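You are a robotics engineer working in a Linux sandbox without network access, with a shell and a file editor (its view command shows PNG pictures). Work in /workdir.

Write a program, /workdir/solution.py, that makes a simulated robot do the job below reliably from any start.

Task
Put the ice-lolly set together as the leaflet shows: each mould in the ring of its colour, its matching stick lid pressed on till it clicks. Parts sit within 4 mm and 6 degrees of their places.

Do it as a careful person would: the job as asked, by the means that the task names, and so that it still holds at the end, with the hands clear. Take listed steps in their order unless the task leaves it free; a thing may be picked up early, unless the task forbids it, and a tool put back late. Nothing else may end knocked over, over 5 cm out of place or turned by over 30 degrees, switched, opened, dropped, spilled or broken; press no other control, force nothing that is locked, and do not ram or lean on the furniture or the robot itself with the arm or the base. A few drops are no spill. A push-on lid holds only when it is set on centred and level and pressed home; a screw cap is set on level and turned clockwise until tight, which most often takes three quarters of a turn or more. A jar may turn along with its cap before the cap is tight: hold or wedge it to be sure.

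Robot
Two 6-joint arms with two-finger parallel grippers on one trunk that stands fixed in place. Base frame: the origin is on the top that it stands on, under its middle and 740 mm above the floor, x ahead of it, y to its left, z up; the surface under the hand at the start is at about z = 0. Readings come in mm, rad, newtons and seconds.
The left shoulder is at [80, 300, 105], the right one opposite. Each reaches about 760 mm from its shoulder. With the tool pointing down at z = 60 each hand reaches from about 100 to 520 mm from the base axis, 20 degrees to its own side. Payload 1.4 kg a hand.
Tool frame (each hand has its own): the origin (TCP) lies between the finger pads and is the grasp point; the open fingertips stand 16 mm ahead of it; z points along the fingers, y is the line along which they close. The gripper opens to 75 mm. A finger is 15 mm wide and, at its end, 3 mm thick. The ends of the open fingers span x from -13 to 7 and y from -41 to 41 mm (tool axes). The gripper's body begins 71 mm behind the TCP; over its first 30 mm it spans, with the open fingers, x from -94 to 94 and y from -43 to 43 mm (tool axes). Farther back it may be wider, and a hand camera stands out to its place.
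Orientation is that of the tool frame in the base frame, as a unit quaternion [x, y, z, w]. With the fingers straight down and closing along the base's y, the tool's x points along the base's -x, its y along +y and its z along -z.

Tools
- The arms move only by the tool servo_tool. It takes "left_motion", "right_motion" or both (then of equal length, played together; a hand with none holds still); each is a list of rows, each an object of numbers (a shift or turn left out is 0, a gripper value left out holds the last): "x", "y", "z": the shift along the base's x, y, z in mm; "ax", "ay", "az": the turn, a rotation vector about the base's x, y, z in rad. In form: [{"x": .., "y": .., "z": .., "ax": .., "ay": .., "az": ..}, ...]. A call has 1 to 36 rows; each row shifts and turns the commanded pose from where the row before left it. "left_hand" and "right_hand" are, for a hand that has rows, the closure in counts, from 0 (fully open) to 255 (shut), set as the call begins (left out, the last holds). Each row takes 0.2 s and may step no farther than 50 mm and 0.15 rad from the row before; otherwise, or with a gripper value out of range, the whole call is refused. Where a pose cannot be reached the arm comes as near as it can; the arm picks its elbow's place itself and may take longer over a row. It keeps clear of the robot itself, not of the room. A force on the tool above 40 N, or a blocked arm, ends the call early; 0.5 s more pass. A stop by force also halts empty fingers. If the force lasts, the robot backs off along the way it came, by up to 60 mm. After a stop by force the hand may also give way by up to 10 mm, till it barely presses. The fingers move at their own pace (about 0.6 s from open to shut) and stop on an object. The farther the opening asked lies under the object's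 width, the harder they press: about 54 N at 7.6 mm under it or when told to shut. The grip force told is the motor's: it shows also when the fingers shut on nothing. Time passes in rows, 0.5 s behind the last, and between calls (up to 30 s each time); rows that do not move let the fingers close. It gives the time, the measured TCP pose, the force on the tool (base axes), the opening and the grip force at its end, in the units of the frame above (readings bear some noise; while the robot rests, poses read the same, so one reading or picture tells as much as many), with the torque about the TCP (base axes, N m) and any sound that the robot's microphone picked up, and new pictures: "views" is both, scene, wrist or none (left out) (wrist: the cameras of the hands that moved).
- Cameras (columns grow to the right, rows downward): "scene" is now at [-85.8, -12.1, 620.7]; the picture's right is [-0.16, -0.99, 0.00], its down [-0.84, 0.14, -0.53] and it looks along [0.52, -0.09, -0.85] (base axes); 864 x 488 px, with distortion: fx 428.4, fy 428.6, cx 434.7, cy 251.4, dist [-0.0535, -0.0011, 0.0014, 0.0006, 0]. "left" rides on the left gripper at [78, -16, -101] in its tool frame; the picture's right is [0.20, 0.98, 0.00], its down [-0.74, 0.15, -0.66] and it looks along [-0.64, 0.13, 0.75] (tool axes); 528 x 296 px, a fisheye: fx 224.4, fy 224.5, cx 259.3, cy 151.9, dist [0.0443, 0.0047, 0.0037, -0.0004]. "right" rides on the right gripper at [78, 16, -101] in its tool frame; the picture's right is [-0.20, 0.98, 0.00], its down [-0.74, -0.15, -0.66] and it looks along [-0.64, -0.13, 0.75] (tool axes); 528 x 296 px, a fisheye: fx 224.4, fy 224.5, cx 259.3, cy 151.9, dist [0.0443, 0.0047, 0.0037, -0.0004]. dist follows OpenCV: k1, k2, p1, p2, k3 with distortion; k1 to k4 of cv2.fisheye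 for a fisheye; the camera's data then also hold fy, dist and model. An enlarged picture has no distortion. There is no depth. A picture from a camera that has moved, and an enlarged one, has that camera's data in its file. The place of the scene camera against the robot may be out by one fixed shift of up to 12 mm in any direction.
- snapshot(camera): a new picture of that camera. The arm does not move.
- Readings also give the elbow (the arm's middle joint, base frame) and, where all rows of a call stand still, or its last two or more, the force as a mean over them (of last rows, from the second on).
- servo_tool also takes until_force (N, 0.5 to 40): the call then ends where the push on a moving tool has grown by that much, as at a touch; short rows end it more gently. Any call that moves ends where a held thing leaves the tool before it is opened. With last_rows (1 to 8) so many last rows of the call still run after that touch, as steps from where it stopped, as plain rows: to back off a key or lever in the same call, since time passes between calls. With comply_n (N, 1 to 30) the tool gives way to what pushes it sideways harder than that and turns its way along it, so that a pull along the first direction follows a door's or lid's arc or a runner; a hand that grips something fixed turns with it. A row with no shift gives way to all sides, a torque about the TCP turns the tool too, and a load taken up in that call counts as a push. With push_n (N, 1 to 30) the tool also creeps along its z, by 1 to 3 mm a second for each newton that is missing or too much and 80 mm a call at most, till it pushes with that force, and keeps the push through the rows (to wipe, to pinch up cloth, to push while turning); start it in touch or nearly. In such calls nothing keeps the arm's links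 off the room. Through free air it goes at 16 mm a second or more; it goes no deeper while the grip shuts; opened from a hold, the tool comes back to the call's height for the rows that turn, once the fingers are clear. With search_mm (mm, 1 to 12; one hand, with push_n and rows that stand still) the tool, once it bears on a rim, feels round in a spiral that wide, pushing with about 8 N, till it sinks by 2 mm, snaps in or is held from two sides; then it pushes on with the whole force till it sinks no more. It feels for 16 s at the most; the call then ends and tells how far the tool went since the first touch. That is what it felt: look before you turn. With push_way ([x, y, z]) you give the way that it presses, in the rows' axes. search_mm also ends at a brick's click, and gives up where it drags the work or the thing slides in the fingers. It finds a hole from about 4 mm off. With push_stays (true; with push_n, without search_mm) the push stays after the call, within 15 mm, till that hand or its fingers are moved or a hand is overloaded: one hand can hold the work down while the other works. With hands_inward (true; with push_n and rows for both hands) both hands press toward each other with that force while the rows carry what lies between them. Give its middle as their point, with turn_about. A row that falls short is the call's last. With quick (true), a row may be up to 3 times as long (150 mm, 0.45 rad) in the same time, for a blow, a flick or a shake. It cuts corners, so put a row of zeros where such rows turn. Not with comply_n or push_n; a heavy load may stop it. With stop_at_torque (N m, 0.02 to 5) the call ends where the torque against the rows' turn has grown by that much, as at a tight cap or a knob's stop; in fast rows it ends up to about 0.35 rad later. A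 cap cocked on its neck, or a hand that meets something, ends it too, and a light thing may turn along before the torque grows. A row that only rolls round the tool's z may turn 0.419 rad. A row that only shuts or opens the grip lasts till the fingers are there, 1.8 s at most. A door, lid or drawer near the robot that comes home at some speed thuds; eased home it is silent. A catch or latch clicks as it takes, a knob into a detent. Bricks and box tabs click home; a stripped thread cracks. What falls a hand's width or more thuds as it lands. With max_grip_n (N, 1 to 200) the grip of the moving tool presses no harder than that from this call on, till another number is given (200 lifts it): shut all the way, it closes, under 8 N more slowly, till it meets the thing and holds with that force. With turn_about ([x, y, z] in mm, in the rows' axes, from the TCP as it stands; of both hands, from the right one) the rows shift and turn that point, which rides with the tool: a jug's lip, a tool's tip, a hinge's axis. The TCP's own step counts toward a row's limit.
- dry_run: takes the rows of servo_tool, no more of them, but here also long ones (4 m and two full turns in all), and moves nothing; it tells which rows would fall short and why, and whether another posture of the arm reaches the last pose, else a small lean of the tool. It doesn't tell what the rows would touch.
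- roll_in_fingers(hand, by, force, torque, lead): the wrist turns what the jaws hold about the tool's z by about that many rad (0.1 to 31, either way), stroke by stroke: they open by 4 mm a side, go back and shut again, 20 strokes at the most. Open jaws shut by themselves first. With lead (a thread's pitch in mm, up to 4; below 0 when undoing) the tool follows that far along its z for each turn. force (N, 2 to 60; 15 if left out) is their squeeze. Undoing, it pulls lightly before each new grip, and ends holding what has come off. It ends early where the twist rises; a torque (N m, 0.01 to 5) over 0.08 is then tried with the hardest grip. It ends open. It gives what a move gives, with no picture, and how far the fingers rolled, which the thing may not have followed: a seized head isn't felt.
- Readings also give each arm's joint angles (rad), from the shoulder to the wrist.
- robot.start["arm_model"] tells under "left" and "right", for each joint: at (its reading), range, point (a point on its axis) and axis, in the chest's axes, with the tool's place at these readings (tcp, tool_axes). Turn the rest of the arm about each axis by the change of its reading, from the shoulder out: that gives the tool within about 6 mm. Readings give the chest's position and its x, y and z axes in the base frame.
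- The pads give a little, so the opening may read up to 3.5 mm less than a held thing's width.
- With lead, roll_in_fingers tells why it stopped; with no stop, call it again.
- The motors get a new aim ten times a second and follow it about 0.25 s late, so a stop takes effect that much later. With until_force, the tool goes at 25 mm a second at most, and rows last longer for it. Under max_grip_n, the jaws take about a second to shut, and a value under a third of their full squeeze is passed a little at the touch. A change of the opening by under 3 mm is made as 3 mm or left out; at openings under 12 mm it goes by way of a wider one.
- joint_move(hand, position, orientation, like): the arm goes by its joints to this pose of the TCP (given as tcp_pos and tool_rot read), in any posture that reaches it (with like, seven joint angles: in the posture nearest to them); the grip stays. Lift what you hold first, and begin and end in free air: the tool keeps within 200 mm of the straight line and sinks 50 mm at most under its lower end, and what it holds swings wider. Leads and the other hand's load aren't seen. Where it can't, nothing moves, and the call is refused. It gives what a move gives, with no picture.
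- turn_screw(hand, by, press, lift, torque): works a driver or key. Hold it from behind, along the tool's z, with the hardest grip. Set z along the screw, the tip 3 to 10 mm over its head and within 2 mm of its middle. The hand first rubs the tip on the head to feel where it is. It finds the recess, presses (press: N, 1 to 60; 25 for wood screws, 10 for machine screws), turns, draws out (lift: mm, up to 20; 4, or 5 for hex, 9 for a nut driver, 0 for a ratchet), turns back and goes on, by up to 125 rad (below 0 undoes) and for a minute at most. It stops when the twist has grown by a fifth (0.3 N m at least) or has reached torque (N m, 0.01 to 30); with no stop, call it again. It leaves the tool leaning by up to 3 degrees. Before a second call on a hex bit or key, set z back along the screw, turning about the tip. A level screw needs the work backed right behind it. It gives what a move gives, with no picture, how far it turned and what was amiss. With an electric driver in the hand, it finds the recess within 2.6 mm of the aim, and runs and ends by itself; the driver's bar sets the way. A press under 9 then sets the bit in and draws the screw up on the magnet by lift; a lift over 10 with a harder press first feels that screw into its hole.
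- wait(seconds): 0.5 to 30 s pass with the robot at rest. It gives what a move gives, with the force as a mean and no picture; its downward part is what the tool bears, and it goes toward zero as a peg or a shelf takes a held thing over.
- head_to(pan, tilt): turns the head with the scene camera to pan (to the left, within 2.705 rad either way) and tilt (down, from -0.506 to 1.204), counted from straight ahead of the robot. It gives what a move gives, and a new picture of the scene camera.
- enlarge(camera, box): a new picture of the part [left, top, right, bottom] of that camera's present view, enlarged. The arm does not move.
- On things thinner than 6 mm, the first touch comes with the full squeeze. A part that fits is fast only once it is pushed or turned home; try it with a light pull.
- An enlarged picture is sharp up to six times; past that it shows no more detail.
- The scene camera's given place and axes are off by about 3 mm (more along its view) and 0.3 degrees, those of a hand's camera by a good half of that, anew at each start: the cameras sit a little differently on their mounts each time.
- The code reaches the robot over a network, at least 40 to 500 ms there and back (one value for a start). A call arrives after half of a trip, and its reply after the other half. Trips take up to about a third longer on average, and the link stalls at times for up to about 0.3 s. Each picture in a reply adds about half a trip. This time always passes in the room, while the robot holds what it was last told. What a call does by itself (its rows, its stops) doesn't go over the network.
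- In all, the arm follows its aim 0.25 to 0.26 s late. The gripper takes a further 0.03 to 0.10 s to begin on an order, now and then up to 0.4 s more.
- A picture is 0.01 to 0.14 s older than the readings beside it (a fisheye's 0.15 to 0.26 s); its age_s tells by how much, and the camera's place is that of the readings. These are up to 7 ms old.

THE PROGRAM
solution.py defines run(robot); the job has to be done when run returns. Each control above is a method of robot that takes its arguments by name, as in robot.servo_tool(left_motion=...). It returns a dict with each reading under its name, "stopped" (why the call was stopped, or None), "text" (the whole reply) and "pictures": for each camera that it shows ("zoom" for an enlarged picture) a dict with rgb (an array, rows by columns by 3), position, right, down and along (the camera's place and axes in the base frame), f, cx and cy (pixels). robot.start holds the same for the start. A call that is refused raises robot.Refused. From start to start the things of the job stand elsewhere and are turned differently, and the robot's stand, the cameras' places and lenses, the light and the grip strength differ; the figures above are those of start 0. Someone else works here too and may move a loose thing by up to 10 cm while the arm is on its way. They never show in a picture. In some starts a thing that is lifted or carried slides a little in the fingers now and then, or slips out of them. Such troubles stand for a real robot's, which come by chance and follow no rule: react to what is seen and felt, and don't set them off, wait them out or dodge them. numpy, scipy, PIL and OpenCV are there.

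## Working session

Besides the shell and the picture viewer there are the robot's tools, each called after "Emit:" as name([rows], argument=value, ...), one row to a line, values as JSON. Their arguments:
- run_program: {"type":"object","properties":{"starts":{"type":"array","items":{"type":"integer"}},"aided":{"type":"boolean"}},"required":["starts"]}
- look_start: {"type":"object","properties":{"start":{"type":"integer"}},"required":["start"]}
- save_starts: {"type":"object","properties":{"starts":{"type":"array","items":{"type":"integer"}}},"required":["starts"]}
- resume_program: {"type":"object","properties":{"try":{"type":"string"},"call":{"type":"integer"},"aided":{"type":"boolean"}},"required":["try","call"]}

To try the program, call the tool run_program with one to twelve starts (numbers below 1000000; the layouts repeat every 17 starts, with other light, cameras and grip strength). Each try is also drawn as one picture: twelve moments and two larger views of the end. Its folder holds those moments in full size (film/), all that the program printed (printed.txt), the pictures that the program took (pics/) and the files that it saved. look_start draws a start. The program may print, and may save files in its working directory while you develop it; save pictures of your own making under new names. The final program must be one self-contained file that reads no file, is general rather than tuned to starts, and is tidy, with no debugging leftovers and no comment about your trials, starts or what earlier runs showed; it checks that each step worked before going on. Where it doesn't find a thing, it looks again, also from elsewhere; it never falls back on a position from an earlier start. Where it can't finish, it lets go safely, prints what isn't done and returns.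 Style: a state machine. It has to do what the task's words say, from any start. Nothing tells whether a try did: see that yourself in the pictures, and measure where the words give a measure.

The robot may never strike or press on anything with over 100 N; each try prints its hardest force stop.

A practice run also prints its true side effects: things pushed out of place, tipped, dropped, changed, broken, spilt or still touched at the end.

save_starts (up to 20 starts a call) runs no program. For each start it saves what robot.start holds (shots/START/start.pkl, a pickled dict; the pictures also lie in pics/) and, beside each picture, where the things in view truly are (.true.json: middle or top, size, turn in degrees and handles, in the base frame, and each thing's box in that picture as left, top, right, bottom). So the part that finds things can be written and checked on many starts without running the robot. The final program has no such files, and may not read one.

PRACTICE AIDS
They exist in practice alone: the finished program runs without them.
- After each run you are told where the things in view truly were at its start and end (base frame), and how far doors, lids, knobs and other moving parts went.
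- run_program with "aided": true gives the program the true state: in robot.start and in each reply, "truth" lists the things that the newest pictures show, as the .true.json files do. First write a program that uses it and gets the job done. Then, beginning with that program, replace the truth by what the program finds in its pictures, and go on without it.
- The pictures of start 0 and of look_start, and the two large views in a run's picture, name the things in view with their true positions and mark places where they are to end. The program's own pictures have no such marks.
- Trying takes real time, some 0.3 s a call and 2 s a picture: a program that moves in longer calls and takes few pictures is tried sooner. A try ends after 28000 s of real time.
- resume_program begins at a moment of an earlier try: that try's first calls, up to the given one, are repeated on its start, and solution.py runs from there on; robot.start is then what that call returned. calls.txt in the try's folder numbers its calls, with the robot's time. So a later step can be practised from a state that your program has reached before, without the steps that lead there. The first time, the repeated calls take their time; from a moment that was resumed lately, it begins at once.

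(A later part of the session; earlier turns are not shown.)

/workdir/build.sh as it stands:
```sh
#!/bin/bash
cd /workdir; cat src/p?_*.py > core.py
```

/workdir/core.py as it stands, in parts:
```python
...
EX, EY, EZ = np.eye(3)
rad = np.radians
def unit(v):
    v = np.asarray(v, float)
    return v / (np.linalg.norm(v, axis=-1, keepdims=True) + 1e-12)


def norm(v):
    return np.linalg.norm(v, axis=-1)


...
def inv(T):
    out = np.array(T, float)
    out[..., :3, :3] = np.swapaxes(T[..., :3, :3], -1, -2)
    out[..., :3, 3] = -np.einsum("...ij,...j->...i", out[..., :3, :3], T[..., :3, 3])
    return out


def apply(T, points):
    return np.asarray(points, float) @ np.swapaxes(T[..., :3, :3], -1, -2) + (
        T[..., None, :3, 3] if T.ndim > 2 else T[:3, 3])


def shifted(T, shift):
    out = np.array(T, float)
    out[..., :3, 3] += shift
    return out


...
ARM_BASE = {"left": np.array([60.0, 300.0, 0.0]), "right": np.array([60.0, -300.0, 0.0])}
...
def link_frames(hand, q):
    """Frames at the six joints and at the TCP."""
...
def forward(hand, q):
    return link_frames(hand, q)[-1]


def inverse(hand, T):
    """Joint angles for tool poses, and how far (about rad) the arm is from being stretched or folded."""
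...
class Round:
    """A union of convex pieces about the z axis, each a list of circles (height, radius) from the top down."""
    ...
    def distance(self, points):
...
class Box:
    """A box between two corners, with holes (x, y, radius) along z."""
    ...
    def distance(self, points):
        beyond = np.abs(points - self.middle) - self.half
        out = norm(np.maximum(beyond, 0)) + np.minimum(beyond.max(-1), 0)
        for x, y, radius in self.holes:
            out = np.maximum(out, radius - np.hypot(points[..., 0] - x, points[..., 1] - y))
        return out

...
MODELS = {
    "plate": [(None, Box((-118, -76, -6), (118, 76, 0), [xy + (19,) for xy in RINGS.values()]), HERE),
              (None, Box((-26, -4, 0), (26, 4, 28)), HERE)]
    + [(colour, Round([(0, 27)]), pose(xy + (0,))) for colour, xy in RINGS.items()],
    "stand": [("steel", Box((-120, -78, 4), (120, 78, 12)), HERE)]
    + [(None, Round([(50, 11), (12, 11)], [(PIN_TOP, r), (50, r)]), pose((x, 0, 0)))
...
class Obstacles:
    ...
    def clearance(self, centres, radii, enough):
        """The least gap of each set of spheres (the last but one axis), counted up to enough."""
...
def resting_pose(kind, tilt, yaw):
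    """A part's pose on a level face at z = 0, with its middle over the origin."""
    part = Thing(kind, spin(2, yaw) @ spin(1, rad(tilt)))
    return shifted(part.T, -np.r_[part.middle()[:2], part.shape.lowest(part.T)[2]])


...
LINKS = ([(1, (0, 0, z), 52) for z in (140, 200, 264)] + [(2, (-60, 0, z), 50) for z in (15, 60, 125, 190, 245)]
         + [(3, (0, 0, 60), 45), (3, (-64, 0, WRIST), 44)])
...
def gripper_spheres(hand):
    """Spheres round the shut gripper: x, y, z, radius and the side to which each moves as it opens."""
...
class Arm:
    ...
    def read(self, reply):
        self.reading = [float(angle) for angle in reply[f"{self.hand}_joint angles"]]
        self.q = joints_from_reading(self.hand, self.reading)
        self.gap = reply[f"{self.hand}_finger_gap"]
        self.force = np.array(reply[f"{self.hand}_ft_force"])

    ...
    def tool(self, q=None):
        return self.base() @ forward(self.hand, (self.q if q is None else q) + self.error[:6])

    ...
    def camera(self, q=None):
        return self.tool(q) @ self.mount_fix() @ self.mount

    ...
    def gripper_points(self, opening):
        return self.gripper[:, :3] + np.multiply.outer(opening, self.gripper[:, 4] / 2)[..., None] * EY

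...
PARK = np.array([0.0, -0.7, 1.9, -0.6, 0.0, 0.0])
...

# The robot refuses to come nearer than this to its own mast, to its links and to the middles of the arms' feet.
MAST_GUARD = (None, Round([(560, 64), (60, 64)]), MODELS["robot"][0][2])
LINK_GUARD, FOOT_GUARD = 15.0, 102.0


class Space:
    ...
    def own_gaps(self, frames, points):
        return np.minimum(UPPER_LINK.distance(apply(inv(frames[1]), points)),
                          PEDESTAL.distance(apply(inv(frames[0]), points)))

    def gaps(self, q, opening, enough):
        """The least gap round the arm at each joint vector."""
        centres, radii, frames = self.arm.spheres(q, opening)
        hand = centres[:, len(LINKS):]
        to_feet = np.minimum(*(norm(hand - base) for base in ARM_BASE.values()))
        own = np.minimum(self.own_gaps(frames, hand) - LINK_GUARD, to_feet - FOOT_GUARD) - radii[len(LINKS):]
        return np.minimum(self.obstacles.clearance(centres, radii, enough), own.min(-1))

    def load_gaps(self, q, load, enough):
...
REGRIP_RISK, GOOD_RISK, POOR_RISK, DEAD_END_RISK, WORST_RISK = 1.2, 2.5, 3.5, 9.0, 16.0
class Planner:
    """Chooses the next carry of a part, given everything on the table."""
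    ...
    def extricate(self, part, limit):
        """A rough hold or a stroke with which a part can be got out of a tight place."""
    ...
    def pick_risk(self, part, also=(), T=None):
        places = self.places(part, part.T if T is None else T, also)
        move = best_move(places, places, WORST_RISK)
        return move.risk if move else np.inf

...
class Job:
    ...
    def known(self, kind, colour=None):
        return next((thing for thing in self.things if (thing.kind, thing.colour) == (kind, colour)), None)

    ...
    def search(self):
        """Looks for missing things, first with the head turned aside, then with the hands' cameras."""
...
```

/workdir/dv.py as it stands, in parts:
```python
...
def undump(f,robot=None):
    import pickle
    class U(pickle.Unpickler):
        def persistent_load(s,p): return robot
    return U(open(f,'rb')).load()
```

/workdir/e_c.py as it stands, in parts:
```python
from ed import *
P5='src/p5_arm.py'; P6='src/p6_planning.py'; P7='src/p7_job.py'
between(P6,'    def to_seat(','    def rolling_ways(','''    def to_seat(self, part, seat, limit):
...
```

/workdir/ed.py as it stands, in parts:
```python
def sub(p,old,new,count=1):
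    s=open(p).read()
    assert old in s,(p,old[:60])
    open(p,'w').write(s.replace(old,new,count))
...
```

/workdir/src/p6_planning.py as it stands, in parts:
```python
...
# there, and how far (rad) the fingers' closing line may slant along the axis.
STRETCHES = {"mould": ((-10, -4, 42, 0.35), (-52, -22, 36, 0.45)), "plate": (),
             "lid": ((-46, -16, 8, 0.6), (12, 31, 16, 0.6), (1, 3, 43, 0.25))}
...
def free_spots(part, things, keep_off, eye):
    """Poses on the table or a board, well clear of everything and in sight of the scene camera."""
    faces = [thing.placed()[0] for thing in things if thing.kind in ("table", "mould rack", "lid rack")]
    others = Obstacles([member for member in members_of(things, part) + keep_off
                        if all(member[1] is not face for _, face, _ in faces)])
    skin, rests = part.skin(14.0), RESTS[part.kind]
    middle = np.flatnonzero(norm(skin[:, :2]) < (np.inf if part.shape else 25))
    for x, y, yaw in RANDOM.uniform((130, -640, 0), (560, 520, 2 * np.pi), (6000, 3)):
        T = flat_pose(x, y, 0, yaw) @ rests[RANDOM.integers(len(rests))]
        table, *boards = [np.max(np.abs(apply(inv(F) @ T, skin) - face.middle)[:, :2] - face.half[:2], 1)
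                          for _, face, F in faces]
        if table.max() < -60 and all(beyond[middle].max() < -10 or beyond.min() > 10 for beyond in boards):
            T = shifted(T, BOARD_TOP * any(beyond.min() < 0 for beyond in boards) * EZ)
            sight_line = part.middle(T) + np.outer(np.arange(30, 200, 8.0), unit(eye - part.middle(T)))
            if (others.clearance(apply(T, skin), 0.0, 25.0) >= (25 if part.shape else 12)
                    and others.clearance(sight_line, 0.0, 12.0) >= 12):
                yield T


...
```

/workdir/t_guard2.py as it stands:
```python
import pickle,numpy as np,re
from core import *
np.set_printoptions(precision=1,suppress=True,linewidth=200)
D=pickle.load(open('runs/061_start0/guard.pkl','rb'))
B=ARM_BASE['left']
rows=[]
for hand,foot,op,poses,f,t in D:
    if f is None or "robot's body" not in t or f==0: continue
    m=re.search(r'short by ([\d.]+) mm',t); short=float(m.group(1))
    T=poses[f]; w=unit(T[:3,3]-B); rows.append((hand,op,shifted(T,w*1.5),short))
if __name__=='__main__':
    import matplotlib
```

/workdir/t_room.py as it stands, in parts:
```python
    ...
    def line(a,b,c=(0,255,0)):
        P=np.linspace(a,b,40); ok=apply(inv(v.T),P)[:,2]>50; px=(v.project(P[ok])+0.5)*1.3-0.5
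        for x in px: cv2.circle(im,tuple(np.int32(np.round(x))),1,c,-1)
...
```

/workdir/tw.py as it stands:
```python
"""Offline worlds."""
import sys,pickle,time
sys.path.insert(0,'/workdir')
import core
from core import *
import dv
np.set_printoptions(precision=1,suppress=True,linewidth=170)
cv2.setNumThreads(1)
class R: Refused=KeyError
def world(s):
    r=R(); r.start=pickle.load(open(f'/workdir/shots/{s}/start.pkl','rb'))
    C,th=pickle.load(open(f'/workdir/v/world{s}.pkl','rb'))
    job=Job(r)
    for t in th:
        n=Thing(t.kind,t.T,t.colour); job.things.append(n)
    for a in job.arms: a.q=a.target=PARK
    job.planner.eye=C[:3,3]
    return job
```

```bash
cd /workdir && cat > t_guard5.py <<'E'
from t_guard2 import *
from scipy.optimize import least_squares
from multiprocessing import Pool
keep=[r for r in rows if r[0]=='left']
TT=np.array([r[2] for r in keep]); op=np.array([r[1] for r in keep],float)
s=np.linspace(0,1,15)[:,None]
def d(p,full=False):
    # finger: tapered capsule a->b with radii ra, rb ; base: rounded box
    a,b=p[:3],p[3:6]; line=a+s*(b-a); rad_=p[6]+s[:,0]*(p[7]-p[6]); out=[]
    for side in (-1,1):
        L=np.tile(line,(len(op),1,1)); L[...,1]=side*(L[...,1]+p[13]*op[:,None]/2)
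        P=np.einsum('nij,nkj->nki',TT[:,:3,:3],L)+TT[:,None,:3,3]-B
        q=np.abs(P-(p[8],0,p[9]))-p[10:13]; out.append(norm(np.maximum(q,0))-rad_)
    out=np.concatenate(out,1)
    return (out.min(1),out.argmin(1)) if full else out.min(1)
lo=np.array([-100,-30,-100,-100,-30,-150,0,0,-20,-50,0,0,0,0.]); hi=np.array([50,50,30,50,50,30,130,130,20,100,60,120,80,1.2])
def one(k):
    rng=np.random.default_rng(k); p0=lo+(hi-lo)*rng.uniform(0.2,0.8,14); p0[:3]=rng.normal(0,10,3); p0=np.clip(p0,lo+.01,hi-.01)
    r=least_squares(d,p0,bounds=(lo,hi),loss='cauchy',f_scale=2.0,max_nfev=80); return r.cost,r.x
if __name__=='__main__':
    best=sorted(Pool(8).map(one,range(64)),key=lambda b:b[0])
    for c,p in best[:6]:
        e,j=d(p,True); print('%.0f'%c,p,np.percentile(e,[0,5,25,50,75,95,100]),np.bincount(j%15,minlength=15))
E
nproc; OMP_NUM_THREADS=1 python3 t_guard5.py
```

```text
2
0 [ 36.7 -29.7  27.1 -98.1 -15.1 -27.9   0.    0.   19.9 -15.1  59.9 114.8  78.1   0. ] [-0. -0. -0. -0. -0. -0.  0.] [ 2  0  5  5 10 22 57 53 33 26 27 22 16 12 20]
0 [ 22.3 -29.9  27.2 -75.6 -24.4 -22.3   0.    0.   18.1  27.1  55.3 115.7  28.6   0. ] [-0. -0. -0. -0. -0. -0.  0.] [ 3  5  3  9 12 24 50 46 30 19 25 17 11 13 43]
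0 [ 30.7 -30.   29.9 -52.8  24.1 -85.4   0.    0.   19.3  89.3  58.8 120.   80.    0. ] [-0. -0. -0. -0. -0. -0. -0.] [ 0  9  5  9 33 38 63 42 19 18 11  7  6  7 43]
0 [-99.5  37.4  24.3  21.8  41.7 -15.5   0.    0.   20.   74.6  60.  115.7  77.2   0.1] [-0. -0. -0. -0. -0. -0. -0.] [42 21 22 27 25 28 32 29 38 28  8  6  4  0  0]
0 [ 35.  -14.6  10.2 -34.7  50.  -22.9   0.    0.   19.5  21.1  58.6 118.3  79.    0. ] [-0. -0. -0. -0. -0. -0. -0.] [269   0   1   1   7   7   5   3   5   4   2   3   2   0   1]
0 [  13.4  -29.8   25.4  -73.4  -27.3 -130.2    0.     0.    20.    49.4   60.   116.9   48.2    0. ] [-0. -0. -0. -0. -0. -0.  0.] [ 4  4  6 16 54 57 44 56 32 18 12  7  0  0  0]
```

```bash
cd /workdir && python3 - <<'E'
s=open('t_guard5.py').read()
s=s.replace("out.append(norm(np.maximum(q,0))-rad_)","out.append(norm(np.maximum(q,0))+np.minimum(q.max(-1),0)-rad_)").replace("Pool(8).map(one,range(64))","Pool(2).map(one,range(40))")
open('t_guard5.py','w').write(s)
E
OMP_NUM_THREADS=1 python3 t_guard5.py
```

```text
1019 [ -8.    1.3 -11.2  48.3  50.  -37.3  97.5  31.7 -20.   84.2   0.   41.5   0.    0.7] [-25.4 -11.4  -4.5  -0.2   3.   11.6  52.9] [178   9  10   8   9  13   7   2  11   9   8   6   7   6  27]
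1020 [ -8.5  -0.1 -10.8  48.1  50.  -37.3  98.4  31.7 -20.  100.    0.   41.6  16.1   0.7] [-25.2 -11.6  -4.3  -0.2   3.1  11.5  52.5] [178   6  10   8  13  11   7   3   8  11   7   7   5   7  29]
1031 [ -7.    2.2 -13.2  50.   33.7 -38.4  98.2  36.4 -20.   95.5   0.   41.2   8.9   0.7] [-26.1 -10.7  -4.    0.    3.7  11.8  52.7] [235   6   8   7   1   9   3   5   3   1   3   1   7   2  19]
1034 [  1.6   3.2  -0.8 -91.4  49.9 -62.   57.3  19.1 -12.9  56.5  12.4  59.9   0.    0.9] [-18.9  -7.7  -2.4   0.4   4.7  16.4  29.3] [232  12   9  13  11  10   7   9   4   1   0   0   0   1   1]
1039 [ -7.2   2.3 -19.6   5.8  10.7  10.7  93.5  76.3 -20.   86.4   0.   42.9   9.2   0.8] [-25.1 -10.   -3.8   0.1   4.1  11.9  53.4] [191   7   7   6   7   6   6  11   9  10   6   2   8   2  32]
1039 [  5.9  10.7  10.7  -7.3   2.2 -19.7  75.9  93.3 -20.   90.9   0.   43.1  14.3   0.8] [-25.   -9.9  -3.9   0.1   4.2  11.9  53.4] [ 32   4   7   1   9  11   9  10   5   7   5   7   7   7 189]
```

```bash
cd /workdir && cat > t_guard6.py <<'E'
from t_guard2 import *
keep=[r for r in rows if r[0]=='left']
g=gripper_spheres('left')
box=Box((-1,-60,-50),(1,60,44))
img=np.full((700,1290,3),255,np.uint8)
def col(e): e=np.clip(e/18,-1,1); return (int(255*max(0,-e)),int(140*(1-abs(e))),int(255*max(0,e)))
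for hand,op,T,s in keep:
    c=apply(T,g[:,:3]+(op*g[:,4]/2)[:,None]*EY)-B; d=box.distance(c)-g[:,3]; j=d.argmin(); e=d[j]-45
    p=c[j]; near=np.clip(p,box.low,box.high); n=unit(near-p)@T[:3,:3]; n[1]*=g[j,4] or 1
    cv2.circle(img,(int(300-p[1]*2.2),int(280-p[0]*2.2)),3,col(e),-1)
    cv2.circle(img,(int(300-p[1]*2.2),int(680-p[2]*2.5)),3,col(e),-1)
    cv2.circle(img,(int(950+n[0]*300),int(350-n[1]*300)),4 if n[2]>0 else 2,col(e),-1)
cv2.circle(img,(950,350),300,(0,0,0),1); cv2.line(img,(0,280),(600,280),(0,0,0)); cv2.line(img,(0,680),(600,680),(0,0,0))
cv2.imwrite('v/a.png',img)
E
python3 t_guard6.py
```

```text
(no output)
```

View /workdir/v/a.png

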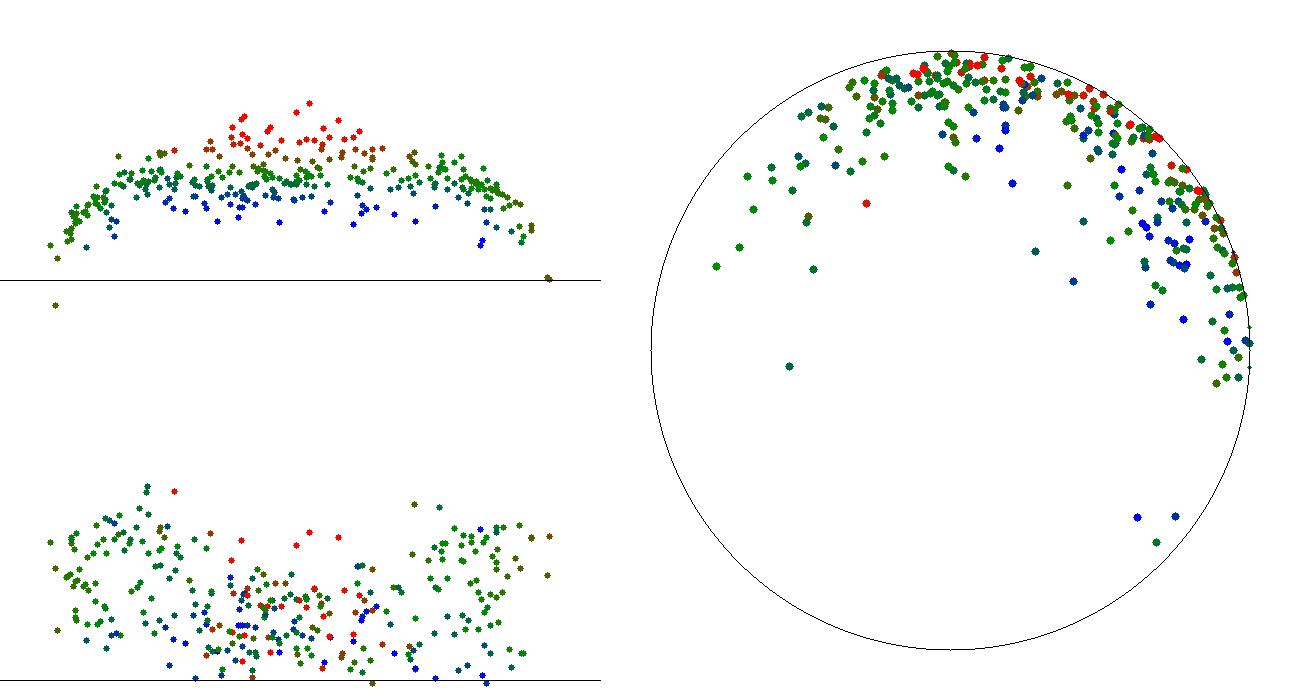

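```bash
cd /workdir && cat > t_guard7.py <<'E'
from t_guard2 import *
from scipy.optimize import least_squares
from multiprocessing import Pool
keep=[r for r in rows if r[0]=='left']
TT=np.array([r[2] for r in keep]); op=np.array([r[1] for r in keep],float)
Q=inverse('left',TT)[0]; F=link_frames('left',Q)
s=np.linspace(0,1,15)[:,None]
def d(p,full=False):
    a,b=p[:3],p[3:6]; line=a+s*(b-a); rad_=p[6]*s[:,0]; out=[]
    for side in (-1,1):
        L=np.tile(line,(len(op),1,1)); L[...,1]=side*(L[...,1]+op[:,None]/2)
        W=np.einsum('nij,nkj->nki',TT[:,:3,:3],L)+TT[:,None,:3,3]; P=W-B
        q=np.abs(P-(p[7],0,p[8]))-(0,p[9],0); out.append(norm(np.maximum(q,0))-rad_-p[10])
        P=apply(inv(F[0]),W); q=np.abs(P-(p[11],0,p[12]))-(0,p[13],p[14]); out.append(norm(np.maximum(q,0))-rad_-p[15])
    out=np.concatenate(out,1)
    return (out.min(1),out.argmin(1)) if full else out.min(1)
p1=np.array([0,3,5,-40,12,-60,10,0,40,60,50,20,100,5,5,60.])
def one(k):
    rng=np.random.default_rng(k); p0=p1+rng.normal(0,8,16)*(k>0)
    r=least_squares(lambda p:np.r_[d(p),(p-p1)/60],p0,loss='soft_l1',f_scale=1.5,max_nfev=60); return r.cost,r.x
if __name__=='__main__':
    best=sorted(Pool(2).map(one,range(16)),key=lambda b:b[0])
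    for c,p in best[:4]:
        e,j=d(p,True); print('%.0f'%c,p,np.percentile(e,[0,5,25,50,75,95,100]),np.bincount(j%15,minlength=15),np.bincount(j//15%2))
E
OMP_NUM_THREADS=1 python3 t_guard7.py
```

```text
93 [ -13.2   -0.7    7.4  -13.5   -6.2  -76.6    0.2   -0.4   -2.3   53.4   45.4  121.8   74.9   41.4 -536.5  537.6] [-1.7 -1.  -0.5 -0.   0.5  1.2  3.5] [ 8  0  2  7  8  9 14 14 25 35 48 35 36 32 37] [  8 302]
105 [   1.4    0.4   11.9  -22.6   -9.8  -86.5   -0.3   12.9   36.3   84.1   25.4  117.2   73.8   60.1 -542.2  543.7] [-1.9 -1.  -0.5 -0.1  0.5  1.4  6.3] [ 9  1  5 10  5 11 23 26 39 51 42 34 25 17 12] [ 10 300]
108 [  -5.1   -1.8   24.2  -13.8   -8.7  -65.4    0.4   38.5    9.8   51.8    3.3  112.9   68.2   31.4 -469.1  470.2] [-1.4 -1.1 -0.5 -0.1  0.5  1.5  5.5] [ 5  7  2  4 10  8 10 12 18 30 42 50 39 40 33] [ 17 293]
109 [  -9.2   -5.2   10.5  -15.6   -6.8  -82.8    0.1    5.3    4.    47.6   35.7  120.7   78.7   40.5 -532.5  533.8] [-1.4 -1.  -0.6 -0.1  0.5  1.4  5.6] [ 8  0  0  4  8  6 11 24 27 31 55 39 35 35 27] [  8 302]
```

```bash
cd /workdir && python3 - <<'E'
s=open('t_guard7.py').read()
s=s.replace("(0,p[13],p[14])","(0,abs(p[13]),abs(p[14]))").replace("(0,p[9],0)","(0,abs(p[9]),0)")
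open('t_guard7.py','w').write(s)
E
OMP_NUM_THREADS=1 python3 t_guard7.py
```

```text
176 [   1.4    0.     3.3  -34.3    5.4 -107.3   -0.9    9.7   47.4   81.6   35.4   94.3   67.2   92.    51.6    1.3] [-10.8  -1.1  -0.5  -0.1   0.5   2.3   7.2] [60 22 17 18 18 17 25 39 53 24 11  6  0  0  0] [ 43 267]
195 [   4.    -0.2    5.8  -73.6  -14.2 -176.3   -1.3    5.4   44.7   83.5   34.8   97.1   59.9  -88.5  -48.2    1.9] [-8.5 -1.5 -0.8 -0.1  0.8  2.2  5.3] [66 41 24 30 84 48 13  4  0  0  0  0  0  0  0] [ 29 281]
947 [  1.9   0.3  12.5 -18.5  -4.1 -78.1  24.3   9.   45.8  72.3  38.6  13.1 110.1  64.6   0.1  65.2] [-17.1  -6.5  -2.2   0.1   2.2   5.9  37.3] [73 11 18 11 16 14  5  9 14 25 18 16 22 23 35] [161 149]
948 [  1.9   0.2  12.3 -20.6  -4.5 -87.1  26.4   9.3  45.8  72.4  38.5  15.4 113.8 100.9  -4.6  63.1] [-16.9  -6.5  -2.2   0.    2.1   5.9  36.8] [74 12 19 16 12 13  5 19 24 20 20 21 27 21  7] [161 149]
```

```bash
cd /workdir && cat > t_guard8.py <<'E'
from t_guard2 import *
from scipy.optimize import minimize
keep=[r for r in rows if r[0]=='left']
TT=np.array([r[2] for r in keep]); op=np.array([r[1] for r in keep],float)
Q=inverse('left',TT)[0]; F=link_frames('left',Q); g=gripper_spheres('left')
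W=apply(TT,g[:,:3]+np.multiply.outer(op,g[:,4]/2)[...,None]*EY); P=W-B; S=apply(inv(F[0]),W); U=apply(inv(F[1]),W)
def parts(p):
    a=norm(np.maximum(np.abs(P-(0,0,p[0]))-(0,abs(p[1]),0),0))-p[2]
    b=norm(np.maximum(np.abs(S-(p[3],0,p[4]))-(0,abs(p[5]),0),0))-p[6]
    c=norm(np.maximum(np.abs(U-(0,0,132))-(0,0,132),0))-p[7]
    return np.stack([(x-g[:,3]).min(1) for x in (a,b,c)],1)
for name,tau in (('mid',0.5),('safe',0.9)):
  for p0 in ([40,60,50,20,100,5,70,55],[30,70,45,10,70,20,60,60]):
    f=lambda p:(lambda e:np.mean(np.where(e>0,tau*e,(tau-1)*e)))(parts(p).min(1))
    r=minimize(f,p0,method='Nelder-Mead',options=dict(maxfev=1500,initial_simplex=np.vstack([p0,p0+10*np.eye(8)]))); e=parts(r.x)
    print(name,'%.2f'%r.fun,r.x,np.percentile(e.min(1),[0,5,25,50,75,95,100]),np.bincount(e.argmin(1)))
E
OMP_NUM_THREADS=1 python3 t_guard8.py
```

```text
mid 1.17 [ 45.2  69.1  42.   18.9 116.6  17.7  39.5  46.1] [-20.   -6.1  -2.1   0.    1.8   3.4   5.2] [182   4 124]
mid 1.17 [45.1 69.1 42.1 12.3 86.2 19.6 39.3 46.1] [-20.1  -6.1  -2.    0.    1.8   3.4   5.2] [184   0 126]
safe 0.40 [ 44.3  68.6  44.8   8.1 126.1   3.5  51.4  49.4] [-23.4  -9.2  -5.   -2.8  -1.1   0.3   1.9] [180   0 130]
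safe 0.41 [44.3 68.6 44.8  7.3 83.7 21.3 51.6 49.1] [-23.1  -9.1  -5.   -2.7  -1.1   0.4   2.2] [175  10 125]
```

```bash
cd /workdir
cat ed.py; cat t_hook.py | head -40; ls v/*.pkl | head -30; sed -n 1,95p src/p1_geometry.py | grep -n "^def \|^[A-Z]"; grep -n "def resting_pose" -A8 src/*.py
```

```text
def sub(p,old,new,count=1):
    s=open(p).read()
    assert old in s,(p,old[:60])
    open(p,'w').write(s.replace(old,new,count))
def between(p,a,b,new):
    s=open(p).read(); i=s.index(a); j=s.index(b,i) if b else len(s)
    open(p,'w').write(s[:i]+new+s[j:])
from bench import *
import sys,time
from multiprocessing import Pool
cv2.setNumThreads(1)
def one(a):
    f,without=a
    J=undump('runs/'+f); J.planner.grips=Planner(J.arms,J.things).grips; P=J.planner; P.failed=[]
    for arm in J.arms: arm.q=arm.target=PARK
    J.things[:]=[t for t in J.things if t.name not in without]
    part=J.known('lid','yellow'); out=[f'{f} -{without} lid {part.T[:3,3]} axis {part.T[:3,2].round(2).tolist()} pick {P.pick_risk(part):.1f}']
    for arm in J.arms:
        space=P.space(arm,part)
        for st in STRETCHES['lid']:
            r=min(pinches(space,part,*st),key=lambda t:t[0])
            if r[0]<10: out.append(f'  {arm.hand} pinch {st[2]} r{r[0]:.1f} open {r[4]:.0f}')
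            if st[2]<40:
                for way,on in P.rolling_ways(part,*st[:2]):
                    if on>16: continue
                    r=min(strokes(space,part,way,*st[:3]),key=lambda t:t[0]); _,_,tool,op,_,stroke=r
                    q=arm.solve(tool[None])[0]
                    out.append(f'  {arm.hand} stroke {st[2]} way {way[:2]} on {on:.1f} r{r[0]:.1f} op {op:.0f} dip {stroke[0][2]:.0f} z {tool[:3,2].round(2).tolist()} gap part {Space(arm,part.placed()).gaps(q,op,15.)[0]:.1f} world {space.gaps(q,op,15.)[0]:.1f} low {space.gaps(arm.solve(shifted(tool,stroke[0])[None])[0],op,15.)[0]:.1f}')
    return '\n'.join(out)
if __name__=='__main__':
    N=('green lid','purple lid','orange lid','red lid')
    for o in Pool(4).map(one,[('051_start166/state_250_choose.pkl',()),('051_start166/state_250_choose.pkl',N),('051_start166/state_311_choose.pkl',()),('051_start166/state_487_choose.pkl',())]): print(o)
v/b_new.pkl
v/b_nosq_oldor.pkl
v/b_oldor.pkl
v/setfit.pkl
v/squash.pkl
v/world0.pkl
v/world1.pkl
v/world10.pkl
v/world11.pkl
v/world12.pkl
v/world13.pkl
v/world14.pkl
v/world15.pkl
v/world16.pkl
v/world2.pkl
v/world3.pkl
v/world4.pkl
v/world5.pkl
v/world6.pkl
v/world7.pkl
v/world8.pkl
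v/world9.pkl
3:The program keeps a model of everything on the table, fitted to the outlines in the cameras' pictures, and plans
20:EX, EY, EZ = np.eye(3)
24:def unit(v):
29:def norm(v):
33:def angle_between(a, b):
37:def rotvec(T):
41:def pose(position=(0, 0, 0), turn=(0, 0, 0)):
48:def spin(axis, angle):
59:def inv(T):
66:def apply(T, points):
71:def shifted(T, shift):
77:def turned(T, turn, about):
82:def turn_from_to(a, b):
86:def flat_pose(x, y, z, yaw):
90:def yaw_of(T):
94:def axial_pose(origin, axis):
src/p4_finding.py:235:def resting_pose(kind, tilt, yaw):
src/p4_finding.py-236-    """A part's pose on a level face at z = 0, with its middle over the origin."""
src/p4_finding.py-237-    part = Thing(kind, spin(2, yaw) @ spin(1, rad(tilt)))
src/p4_finding.py-238-    return shifted(part.T, -np.r_[part.middle()[:2], part.shape.lowest(part.T)[2]])
src/p4_finding.py-239-
src/p4_finding.py-240-
src/p4_finding.py-241-def propped(T):
src/p4_finding.py-242-    """A lying part's pose if its low end rests on a board's edge."""
src/p4_finding.py-243-    return turned(T, 0.2 * np.sign(T[2, 2]) * unit(np.cross(EZ, T[:3, 2])), T[:3, 3])
```

```bash
cd /workdir && cp core.py core_prev.py && PYTHONPATH=. python3 - <<'E'
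from ed import *
p='src/p6_planning.py'
sub(p,'''# The robot refuses to come nearer than this to its own mast, to its links and to the middles of the arms' feet.
MAST_GUARD = (None, Round([(560, 64), (60, 64)]), MODELS["robot"][0][2])
LINK_GUARD, FOOT_GUARD = 15.0, 102.0
''','''# The robot refuses to come nearer than this to its own mast, to its links and to a bar across each arm's foot.
MAST_GUARD = (None, Round([(560, 64), (60, 64)]), MODELS["robot"][0][2])
FOOT_BAR = Box(ARM_BASE["left"] + (0, -69, 45), ARM_BASE["left"] + (0, 69, 45))
LINK_GUARD, FOOT_GUARD = 15.0, 45.0
''')
sub(p,'''        hand = centres[:, len(LINKS):]
        to_feet = np.minimum(*(norm(hand - base) for base in ARM_BASE.values()))
        own = np.minimum(self.own_gaps(frames, hand) - LINK_GUARD, to_feet - FOOT_GUARD) - radii[len(LINKS):]
        return np.minimum(self.obstacles.clearance(centres, radii, enough), own.min(-1))
''','''        hand, as_read = centres[:, len(LINKS):], apply(forward(self.arm.hand, q), self.arm.gripper_points(opening))
        as_read[..., 1] = np.abs(as_read[..., 1])
        own = np.minimum(self.own_gaps(frames, hand) - LINK_GUARD, FOOT_BAR.distance(as_read) - FOOT_GUARD)
        return np.minimum(self.obstacles.clearance(centres, radii, enough), (own - radii[len(LINKS):]).min(-1))
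''')
E
./build.sh; cat > t_foot.py <<'E'
from bench import *
import sys,time,core
from multiprocessing import Pool
cv2.setNumThreads(1)
def cases():
    out=[]
    for y in (300,280,255,230,200,340):
        for yaw in (90,-90,60,-120): out.append(('mould',(121+(8 if abs(yaw)!=90 else 0),y),86.3,yaw))
    out+=[('mould',(141,272),53,192),('mould',(141,320),53,160),('mould',(143,300),86.3,0),('mould',(143,300),86.3,180)]
    for y in (300,260,220):
        for tilt,yaw in ((112.4,90),(71,-90),(112.4,30),(71,200)): out.append(('lid',(125,y),tilt,yaw))
    return out
def one(c):
    kind,xy,tilt,yaw=c
    J=undump('runs/060_start195/'+sorted(f for f in os.listdir('runs/060_start195') if f.endswith('choose.pkl'))[-1]); P=J.planner; P.grips=Planner(J.arms,J.things).grips; P.failed=[]
    for arm in J.arms: arm.q=arm.target=PARK
    part=J.known(kind,'blue'); part.seated=False
    if kind=='lid': J.things.remove(J.known('mould','blue'))
    part.T=shifted(resting_pose(kind,tilt,rad(yaw)),(*xy,0))
    t=time.time(); r=P.pick_risk(part); m=None
    if r>POOR_RISK: m=P.extricate(part,min(r-REGRIP_RISK,WORST_RISK))
    return f'{c} pick {r:.1f} '+(f'{"stroke" if m.take.stroke else "pinch"} {m.take.arm.hand} w{m.take.width:.0f} r{m.risk:.1f} at {apply(inv(part.T),m.take.tool[:3,3])[2]:.0f}' if m else '')+f' {time.time()-t:.0f}s'
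if __name__=='__main__':
    import os
    for o in Pool(2).imap(one,cases()): print(o,flush=True)
E
head -5 bench.py; ls runs/060_start195/*.pkl; sed -i 's/^import sys,time,core/import sys,time,core,os/' t_foot.py; OMP_NUM_THREADS=1 python3 t_foot.py
```

```text
import sys,glob,pickle,os; sys.path.insert(0,'/workdir')
import core
from core import *
from dv import *
np.set_printoptions(precision=1,suppress=True,linewidth=200)
runs/060_start195/cases.pkl
runs/060_start195/state_38_choose.pkl
('mould', (121, 300), 86.3, 90) pick inf  17s
('mould', (121, 300), 86.3, -90) pick inf  18s
('mould', (129, 300), 86.3, 60) pick 1.1  0s
('mould', (129, 300), 86.3, -120) pick inf pinch left w36 r1.9 at -54 19s
('mould', (121, 280), 86.3, 90) pick inf stroke left w37 r12.5 at -52 18s
('mould', (121, 280), 86.3, -90) pick inf stroke left w39 r6.7 at -25 19s
('mould', (129, 280), 86.3, 60) pick 1.4  0s
('mould', (129, 280), 86.3, -120) pick inf pinch left w36 r3.4 at -52 21s
('mould', (121, 255), 86.3, 90) pick inf stroke left w40 r5.8 at -40 17s
('mould', (121, 255), 86.3, -90) pick inf stroke left w43 r5.4 at -32 19s
('mould', (129, 255), 86.3, 60) pick inf pinch left w42 r1.3 at -2 20s
('mould', (129, 255), 86.3, -120) pick inf pinch left w36 r1.8 at -55 19s
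('mould', (121, 230), 86.3, 90) pick inf stroke left w74 r1.7 at -125 18s
('mould', (121, 230), 86.3, -90) pick 1.6  0s
('mould', (129, 230), 86.3, 60) pick inf pinch left w42 r0.7 at -2 20s
('mould', (129, 230), 86.3, -120) pick inf pinch left w36 r1.3 at -41 20s
('mould', (121, 200), 86.3, 90) pick 3.9 pinch left w36 r0.6 at -55 18s
('mould', (121, 200), 86.3, -90) pick 1.1  0s
('mould', (129, 200), 86.3, 60) pick 1.5  0s
('mould', (129, 200), 86.3, -120) pick 0.9  0s
('mould', (121, 340), 86.3, 90) pick inf stroke left w52 r2.5 at 46 15s
('mould', (121, 340), 86.3, -90) pick inf pinch left w36 r5.6 at -48 17s
('mould', (129, 340), 86.3, 60) pick 5.3 pinch left w42 r0.7 at -3 16s
('mould', (129, 340), 86.3, -120) pick inf pinch left w36 r1.0 at -52 18s
('mould', (141, 272), 53, 192) pick 1.6  0s
('mould', (141, 320), 53, 160) pick inf pinch left w36 r1.2 at -41 12s
('mould', (143, 300), 86.3, 0) pick inf pinch left w42 r1.3 at -1 23s
('mould', (143, 300), 86.3, 180) pick inf pinch left w36 r1.9 at -56 25s
('lid', (125, 300), 112.4, 90) pick inf pinch left w8 r1.1 at -48 33s
('lid', (125, 300), 71, -90) pick 2.6  0s
('lid', (125, 300), 112.4, 30) pick inf stroke left w2 r1.1 at 20 42s
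('lid', (125, 300), 71, 200) pick inf pinch left w8 r1.4 at -18 43s
('lid', (125, 260), 112.4, 90) pick 1.3  0s
('lid', (125, 260), 71, -90) pick 0.6  0s
('lid', (125, 260), 112.4, 30) pick 2.7  0s
('lid', (125, 260), 71, 200) pick 9.1 pinch left w8 r1.0 at -18 49s
('lid', (125, 220), 112.4, 90) pick 0.7  0s
('lid', (125, 220), 71, -90) pick 0.4  0s
('lid', (125, 220), 112.4, 30) pick 1.1  0s
('lid', (125, 220), 71, 200) pick 1.9  0s
```

```bash
cd /workdir && PYTHONPATH=. python3 - <<'E'
from ed import *
p='src/p6_planning.py'
sub(p,'''((-10, -4, 42, 0.35), (-52, -22, 36, 0.45)), "plate": (),''','''((-10, -4, 42, 0.35), (-52, -22, 36, 0.45), (-82, -73, 29, 0.45)), "plate": (),''')
s=open('t_foot.py').read()
s=s.replace("for o in Pool(2).imap(one,cases())","for o in Pool(2).imap(one,[c for c in cases() if c[0]=='mould' and c[1][0]==121 and c[1][1]>240])")
open('t_foot2.py','w').write(s)
E
./build.sh; OMP_NUM_THREADS=1 python3 t_foot2.py
```

```text
('mould', (121, 300), 86.3, 90) pick inf pinch left w29 r2.6 at -82 22s
('mould', (121, 300), 86.3, -90) pick inf pinch left w29 r2.5 at -82 22s
('mould', (121, 280), 86.3, 90) pick inf pinch left w29 r1.8 at -73 21s
('mould', (121, 280), 86.3, -90) pick inf stroke left w40 r6.7 at -25 23s
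('mould', (121, 255), 86.3, 90) pick inf pinch left w29 r1.5 at -82 22s
('mould', (121, 255), 86.3, -90) pick inf pinch left w42 r3.2 at 4 42s
('mould', (121, 340), 86.3, 90) pick inf pinch left w36 r4.3 at -24 19s
('mould', (121, 340), 86.3, -90) pick inf pinch left w29 r1.5 at -81 21s
```

```bash
cd /workdir && cat > t_over.py <<'E'
from bench import *
import json
tot=0; near=dict(basket0=0,basket50=0,edge=0,high=0); ex=[]
for d in sorted(glob.glob('runs/05[1-4]_*')+glob.glob('runs/04[1-3]_*')):
    st=sorted(glob.glob(d+'/state_*_choose.pkl'))
    if not st or not os.path.exists(d+'/track.txt'): continue
    try: J=undump(st[0])
    except Exception as e: continue
    b=J.known('basket'); tb=J.known('table')
    for l in open(d+'/track.txt'):
        h,who,hold,q0,qc,q=json.loads(l)[:6]
        if not(hold and who=='sweep'): continue
        P=forward(h,np.linspace(q0,q,20))[:,:3,3]; tot+=20
        if b:
            db=np.max(np.abs(apply(inv(b.T),P))[:,:2]-(155,76),1); near['basket0']+=(db<0).sum(); near['basket50']+=(db<50).sum()
            if (db<0).any(): ex.append((d[5:],h,P[0].round(),P[-1].round()))
        L=apply(inv(tb.T),P); near['edge']+=((L[:,1]>1220-60)|(L[:,0]<-850+60)).sum(); near['high']+=(P[:,2]>260).sum()
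print(tot/20,{k:round(v/tot,4) for k,v in near.items()}); print(*ex[:12],sep='\n')
E
python3 t_over.py
```

```text
1353.0 {'basket0': np.float64(0.0012), 'basket50': np.float64(0.0054), 'edge': np.float64(0.0), 'high': np.float64(0.0504)}
('041_start115', 'left', array([313., 111.,  58.]), array([142., 519., 223.]))
('042_start127', 'left', array([106., 488.,  49.]), array([415., 231., 299.]))
('043_start135', 'left', array([144., 482.,  55.]), array([521., 240., 185.]))
('051_start169', 'left', array([562., 412., 364.]), array([156., 445.,  68.]))
('051_start169', 'left', array([146., 485.,  60.]), array([501., 195., 171.]))
('054_start178', 'left', array([364., 128.,  61.]), array([ 79., 537., 225.]))
```

```bash
cd /workdir && cat > t_spots.py <<'E'
from bench import *
import re
img=np.full((620,1300,3),255,np.uint8); n=0
def px(x,y): return int(600-y*0.85),int(580-x*0.85)
for f in glob.glob('runs/05[1-4]_*/log.txt')+glob.glob('runs/04[1-3]_*/log.txt'):
    for l in open(f):
        m=re.search(r'PLAN \w+ (mould|lid) \[(.*?)\].* (left|right) w.* to \[(.*?)\]',l)
        if m:
            p=[float(x) for x in m.group(4).split()]; n+=1
            cv2.circle(img,px(*p[:2]),4,(0,0,255) if m.group(1)=='mould' else (255,0,0),-1 if m.group(3)=='left' else 1)
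for y in (300,-300):
    for r in (100,160): cv2.circle(img,px(60,y),int(r*.85),(0,0,0),1)
cv2.circle(img,px(7,0),30,(0,0,0),1)
for y in (430,530,630): cv2.line(img,px(0,y),px(700,y),(0,160,0))
cv2.imwrite('v/a.png',img); print(n)
E
python3 t_spots.py; cat t_plan.py | head -50
```

```text
261
from tw import *
from multiprocessing import Pool
def play(job):
    out=''; skip=set()
    for n in range(45):
        t0=time.time()
        try: st=job.choose()
        except Trouble as e:
            p=job.next_step()[0]; out+=f' [{p.name} NONE {p.middle().round()} t{np.degrees(np.arccos(p.T[2,2])):.0f}]'
            p.T=job.seat_of(p.kind,p.colour); p.seated=p.sure=True
            continue
        if st.__name__=='finish': break
        if st.__name__=='search': job.searches=99; out+=' [search]'; continue
        if st.__name__=='inspect': job.part.sure=True; continue
        p,take,put=job.part,job.take,job.put; a=take.arm
        if not put:
            out+=f' [{p.colour[0]}{p.kind[0]} {a.hand[0]} {"RAKE" if take.rakes else "PINCH"} w{take.width:.0f} r{LAST[0].risk:.1f} {time.time()-t0:.0f}s'
            if take.rakes: p.T=shifted(p.T,.7*take.loaded[0])
            else:
                put=job.planner.set_down(a,p,squared(inv(take.tool)@p.T),take.width,job.seat); out+=f' down {put.part_T[:3,3].round() if put else None} {time.time()-t0:.0f}s'
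                if put: p.T=put.part_T
            out+=']'
        else:
            G=inv(p.T)@take.tool; lean=np.degrees(np.arctan2(np.hypot(G[0,2],G[1,2]),-G[2,2]))*np.sign(-G[2,0])
            tr=''
            try:
                a.opening=take.opening(); a.target=PARK
                job.planner.space(a).travel(a.solve(shifted(take.tool,take.empty[-1]))[0])
                a.opening=take.width; a.target=a.solve(shifted(take.tool,take.loaded[-1]))[0]
                job.planner.space(a,p).travel(a.solve(shifted(put.tool,put.loaded[-1]))[0],apply(inv(G),p.skin()))
            except Trouble: tr=' NOWAY'
            a.target=PARK; r=LAST[0].risk
            if r>2 or not job.to_seat or tr: out+=f' [{(p.colour or " ")[0]}{p.kind[0]} {a.hand[0]} a{lean:.0f} w{take.width:.0f} r{r:.1f}{"" if job.to_seat else " via"}{tr}{" %.0fs"%(time.time()-t0) if time.time()-t0>8 else ""}]'
            p.T=put.part_T; p.seated=job.to_seat; p.cleared=False
    return out
LAST=[None]; _adopt=Job.adopt
def adopt(self,part,plan):
    LAST[0]=_adopt(self,part,plan); return LAST[0]
Job.adopt=adopt
def one(s):
    t=time.time(); return f'{s}:'+play(world(s))+f' {time.time()-t:.0f}s'
if __name__=='__main__':
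    ss=[int(a) for a in sys.argv[1:]] or range(17)
    with Pool(2) as Q:
        for o in Q.imap(one,ss): print(o,flush=True)
```

View /workdir/v/a.png

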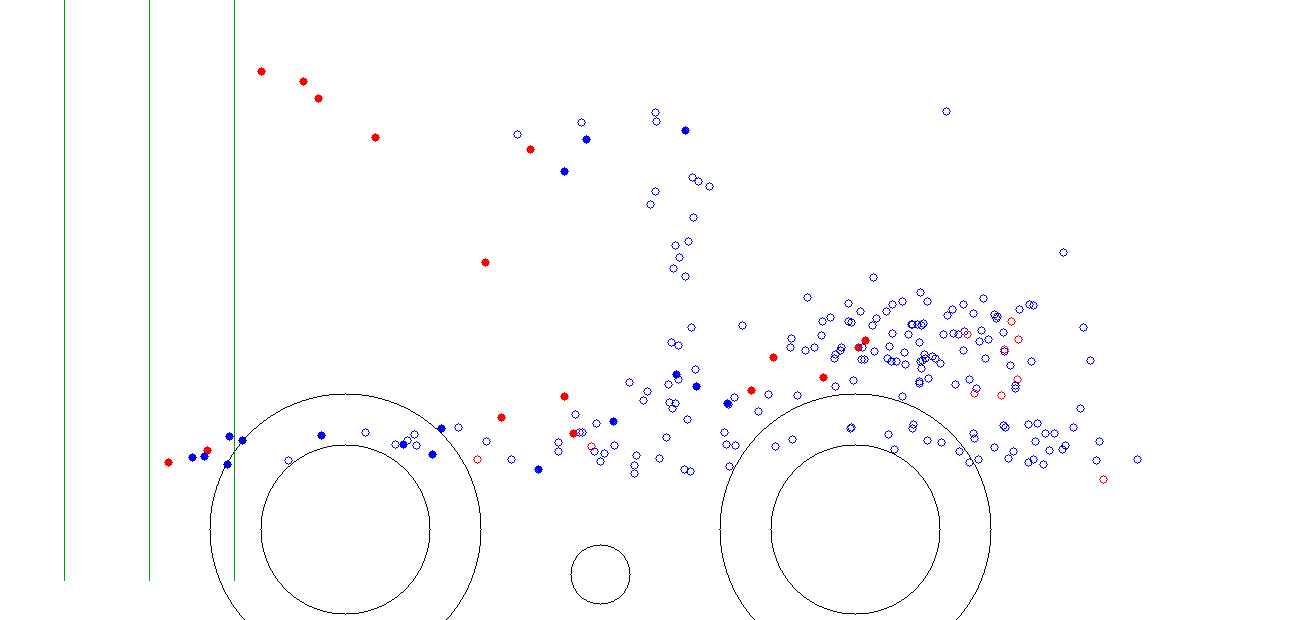

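```bash
cd /workdir && PYTHONPATH=. python3 - <<'E'
from ed import *
p='src/p6_planning.py'
sub(p,'''    """Poses on the table or a board, well clear of everything and in sight of the scene camera."""''','''    """Poses on the table or a board, well clear of everything and in sight of the scene camera.

    They keep away from the table's edges and the arms' feet, where a part that falls is hard to get back.
    """''')
sub(p,'''RANDOM.uniform((130, -640, 0), (560, 520, 2 * np.pi), (6000, 3)):
''','''RANDOM.uniform((130, -640, 0), (560, 400, 2 * np.pi), (6000, 3)):
        if min(norm(base - (x, y, 0)) for base in ARM_BASE.values()) < 150:
            continue
''')
sub('t_plan.py','''{"RAKE" if take.rakes else "PINCH"}''','''{"RAKE" if take.stroke else "PINCH"}''')
sub('t_plan.py','''if take.rakes: p.T=shifted(p.T,.7*take.loaded[0])''','''if take.stroke: p.T=shifted(p.T,.8*take.stroke[-1])''')
E
./build.sh; cat tw.py; OMP_NUM_THREADS=1 timeout 570 python3 t_plan.py
```

```text
"""Offline worlds."""
import sys,pickle,time
sys.path.insert(0,'/workdir')
import core
from core import *
import dv
np.set_printoptions(precision=1,suppress=True,linewidth=170)
cv2.setNumThreads(1)
class R: Refused=KeyError
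def world(s):
    r=R(); r.start=pickle.load(open(f'/workdir/shots/{s}/start.pkl','rb'))
    C,th=pickle.load(open(f'/workdir/v/world{s}.pkl','rb'))
    job=Job(r)
    for t in th:
        n=Thing(t.kind,t.T,t.colour); job.things.append(n)
    for a in job.arms: a.q=a.target=PARK
    job.planner.eye=C[:3,3]
    return jobmultiprocessing.pool.RemoteTraceback: 
"""
Traceback (most recent call last):
  File "/workdir/t_plan.py", line 41, in one
    t=time.time(); return f'{s}:'+play(world(s))+f' {time.time()-t:.0f}s'
                                  ~~~~^^^^^^^^^^
  File "/workdir/t_plan.py", line 15, in play
    p,take,put=job.part,job.take,job.put; a=take.arm
                                            ^^^^^^^^
AttributeError: 'NoneType' object has no attribute 'arm'
"""

The above exception was the direct cause of the following exception:

Traceback (most recent call last):
  File "/workdir/t_plan.py", line 45, in <module>
    for o in Q.imap(one,ss): print(o,flush=True)
             ~~~~~~^^^^^^^^
AttributeError: 'NoneType' object has no attribute 'arm'
```

```bash
cd /workdir && PYTHONPATH=. python3 - <<'E'
from ed import *
sub('tw.py',"    for a in job.arms: a.q=a.target=PARK\n","    for a in job.arms: a.q=a.target=PARK; a.postures=[PARK]*12\n")
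E
OMP_NUM_THREADS=1 timeout 570 python3 t_plan.py
```

```text
0: [ym r a-90 w42 r0.9 via] [yl r PINCH w43 r0.9 13s down [ 182. -477.   21.] 18s] [rl r a-75 w8 r0.6 via] [bl r a-97 w43 r1.7 via] 28s
1: [yl r a135 w43 r1.2 via] [ol r a-82 w8 r0.7 via] [pl r a143 w8 r1.1 via] [bl l a-75 w8 r1.6 via] [gl r a-15 w16 r2.2 NOWAY] 23s
2: [ol r a-90 w8 r0.7 via] [rl r a135 w43 r1.2 via] [pl r a-45 w16 r0.4 via] [bl r a75 w16 r2.1] 13s
3: [yl r a-67 w8 r1.6 via] [bl l a-67 w8 r1.9 via] 14s
4: [yl r a135 w43 r1.4 via 12s] [bl r a98 w16 r0.8 via] 16s
5: [om r a-30 w42 r0.3 via] [ol r a90 w16 r0.4 via] [rl r a90 w8 r2.1 via] [pl r a-67 w8 r1.6 via] 8s
6: [ol r a113 w8 r0.8 via 11s] [rl r a-90 w8 r0.9 via] [pl r a-75 w43 r1.1 via] [bl r a-67 w8 r1.6 via] 23s
7: [yl r a-67 w16 r0.4 via] [rl r a-83 w43 r1.3 via] [pl r a-67 w8 r1.7 via] [bl r a113 w16 r1.0 via] 13s
8: [bm l a120 w36 r2.1 via] [ol r a120 w16 r1.0 via] [rl r a112 w43 r1.1 via] [bl r a-105 w43 r1.8 via] [gl r a120 w43 r1.3 via] 12s
9: [ p r a45 w8 r0.2 via] [yl r a-105 w8 r0.7 via 8s] [ol r a90 w8 r1.9 via] [pl r a-97 w43 r1.5 via] 16s
10: [ol r a128 w8 r0.8 via] [bm l a120 w36 r1.0 via] [bm l a-60 w42 r0.8 via] [ol r a98 w16 r0.8 via] [rl r a-75 w16 r1.4 via] [pl r PINCH w8 r0.3 15s down [ 253. -357.   29.] 16s] 27s
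11: [om r a-75 w42 r1.5 via] [yl r a-60 w8 r2.7 via] [ol r a120 w8 r2.5 via] [bl r a-105 w43 r1.2 via] 20s
12: [bl r a120 w43 r1.5 via] [yl r a98 w16 r0.8 via] [ol r a-90 w8 r0.7 via] [rl r PINCH w8 r0.6 13s down [ 275. -335.   29.] 21s] [gl r a90 w8 r2.0 via] 30s
13: [bm r a-30 w42 r0.3 via] [ol r a105 w43 r1.8 via 38s] [pl r a75 w16 r0.6 via 30s] [gl r a-75 w8 r1.6 via 37s] [yl r RAKE w73 r1.3 33s] [yl l a128 w8 r1.9 via] [bl l a-75 w8 r1.6 via] 213s
14: [yl r a-67 w8 r1.6 via] [ol r a-97 w43 r1.4 via] [rl r a113 w16 r0.9 via] 8s
15: [om l a60 w42 r0.8 via] [rl r a135 w43 r1.7 via 14s] [bl r a-105 w8 r0.8 via] 26s
16: [ol l a98 w43 r1.4 via] [rl r a128 w43 r2.3 via] [pl r a120 w16 r1.1 via] [gl r a142 w8 r1.0 via] 18s
```

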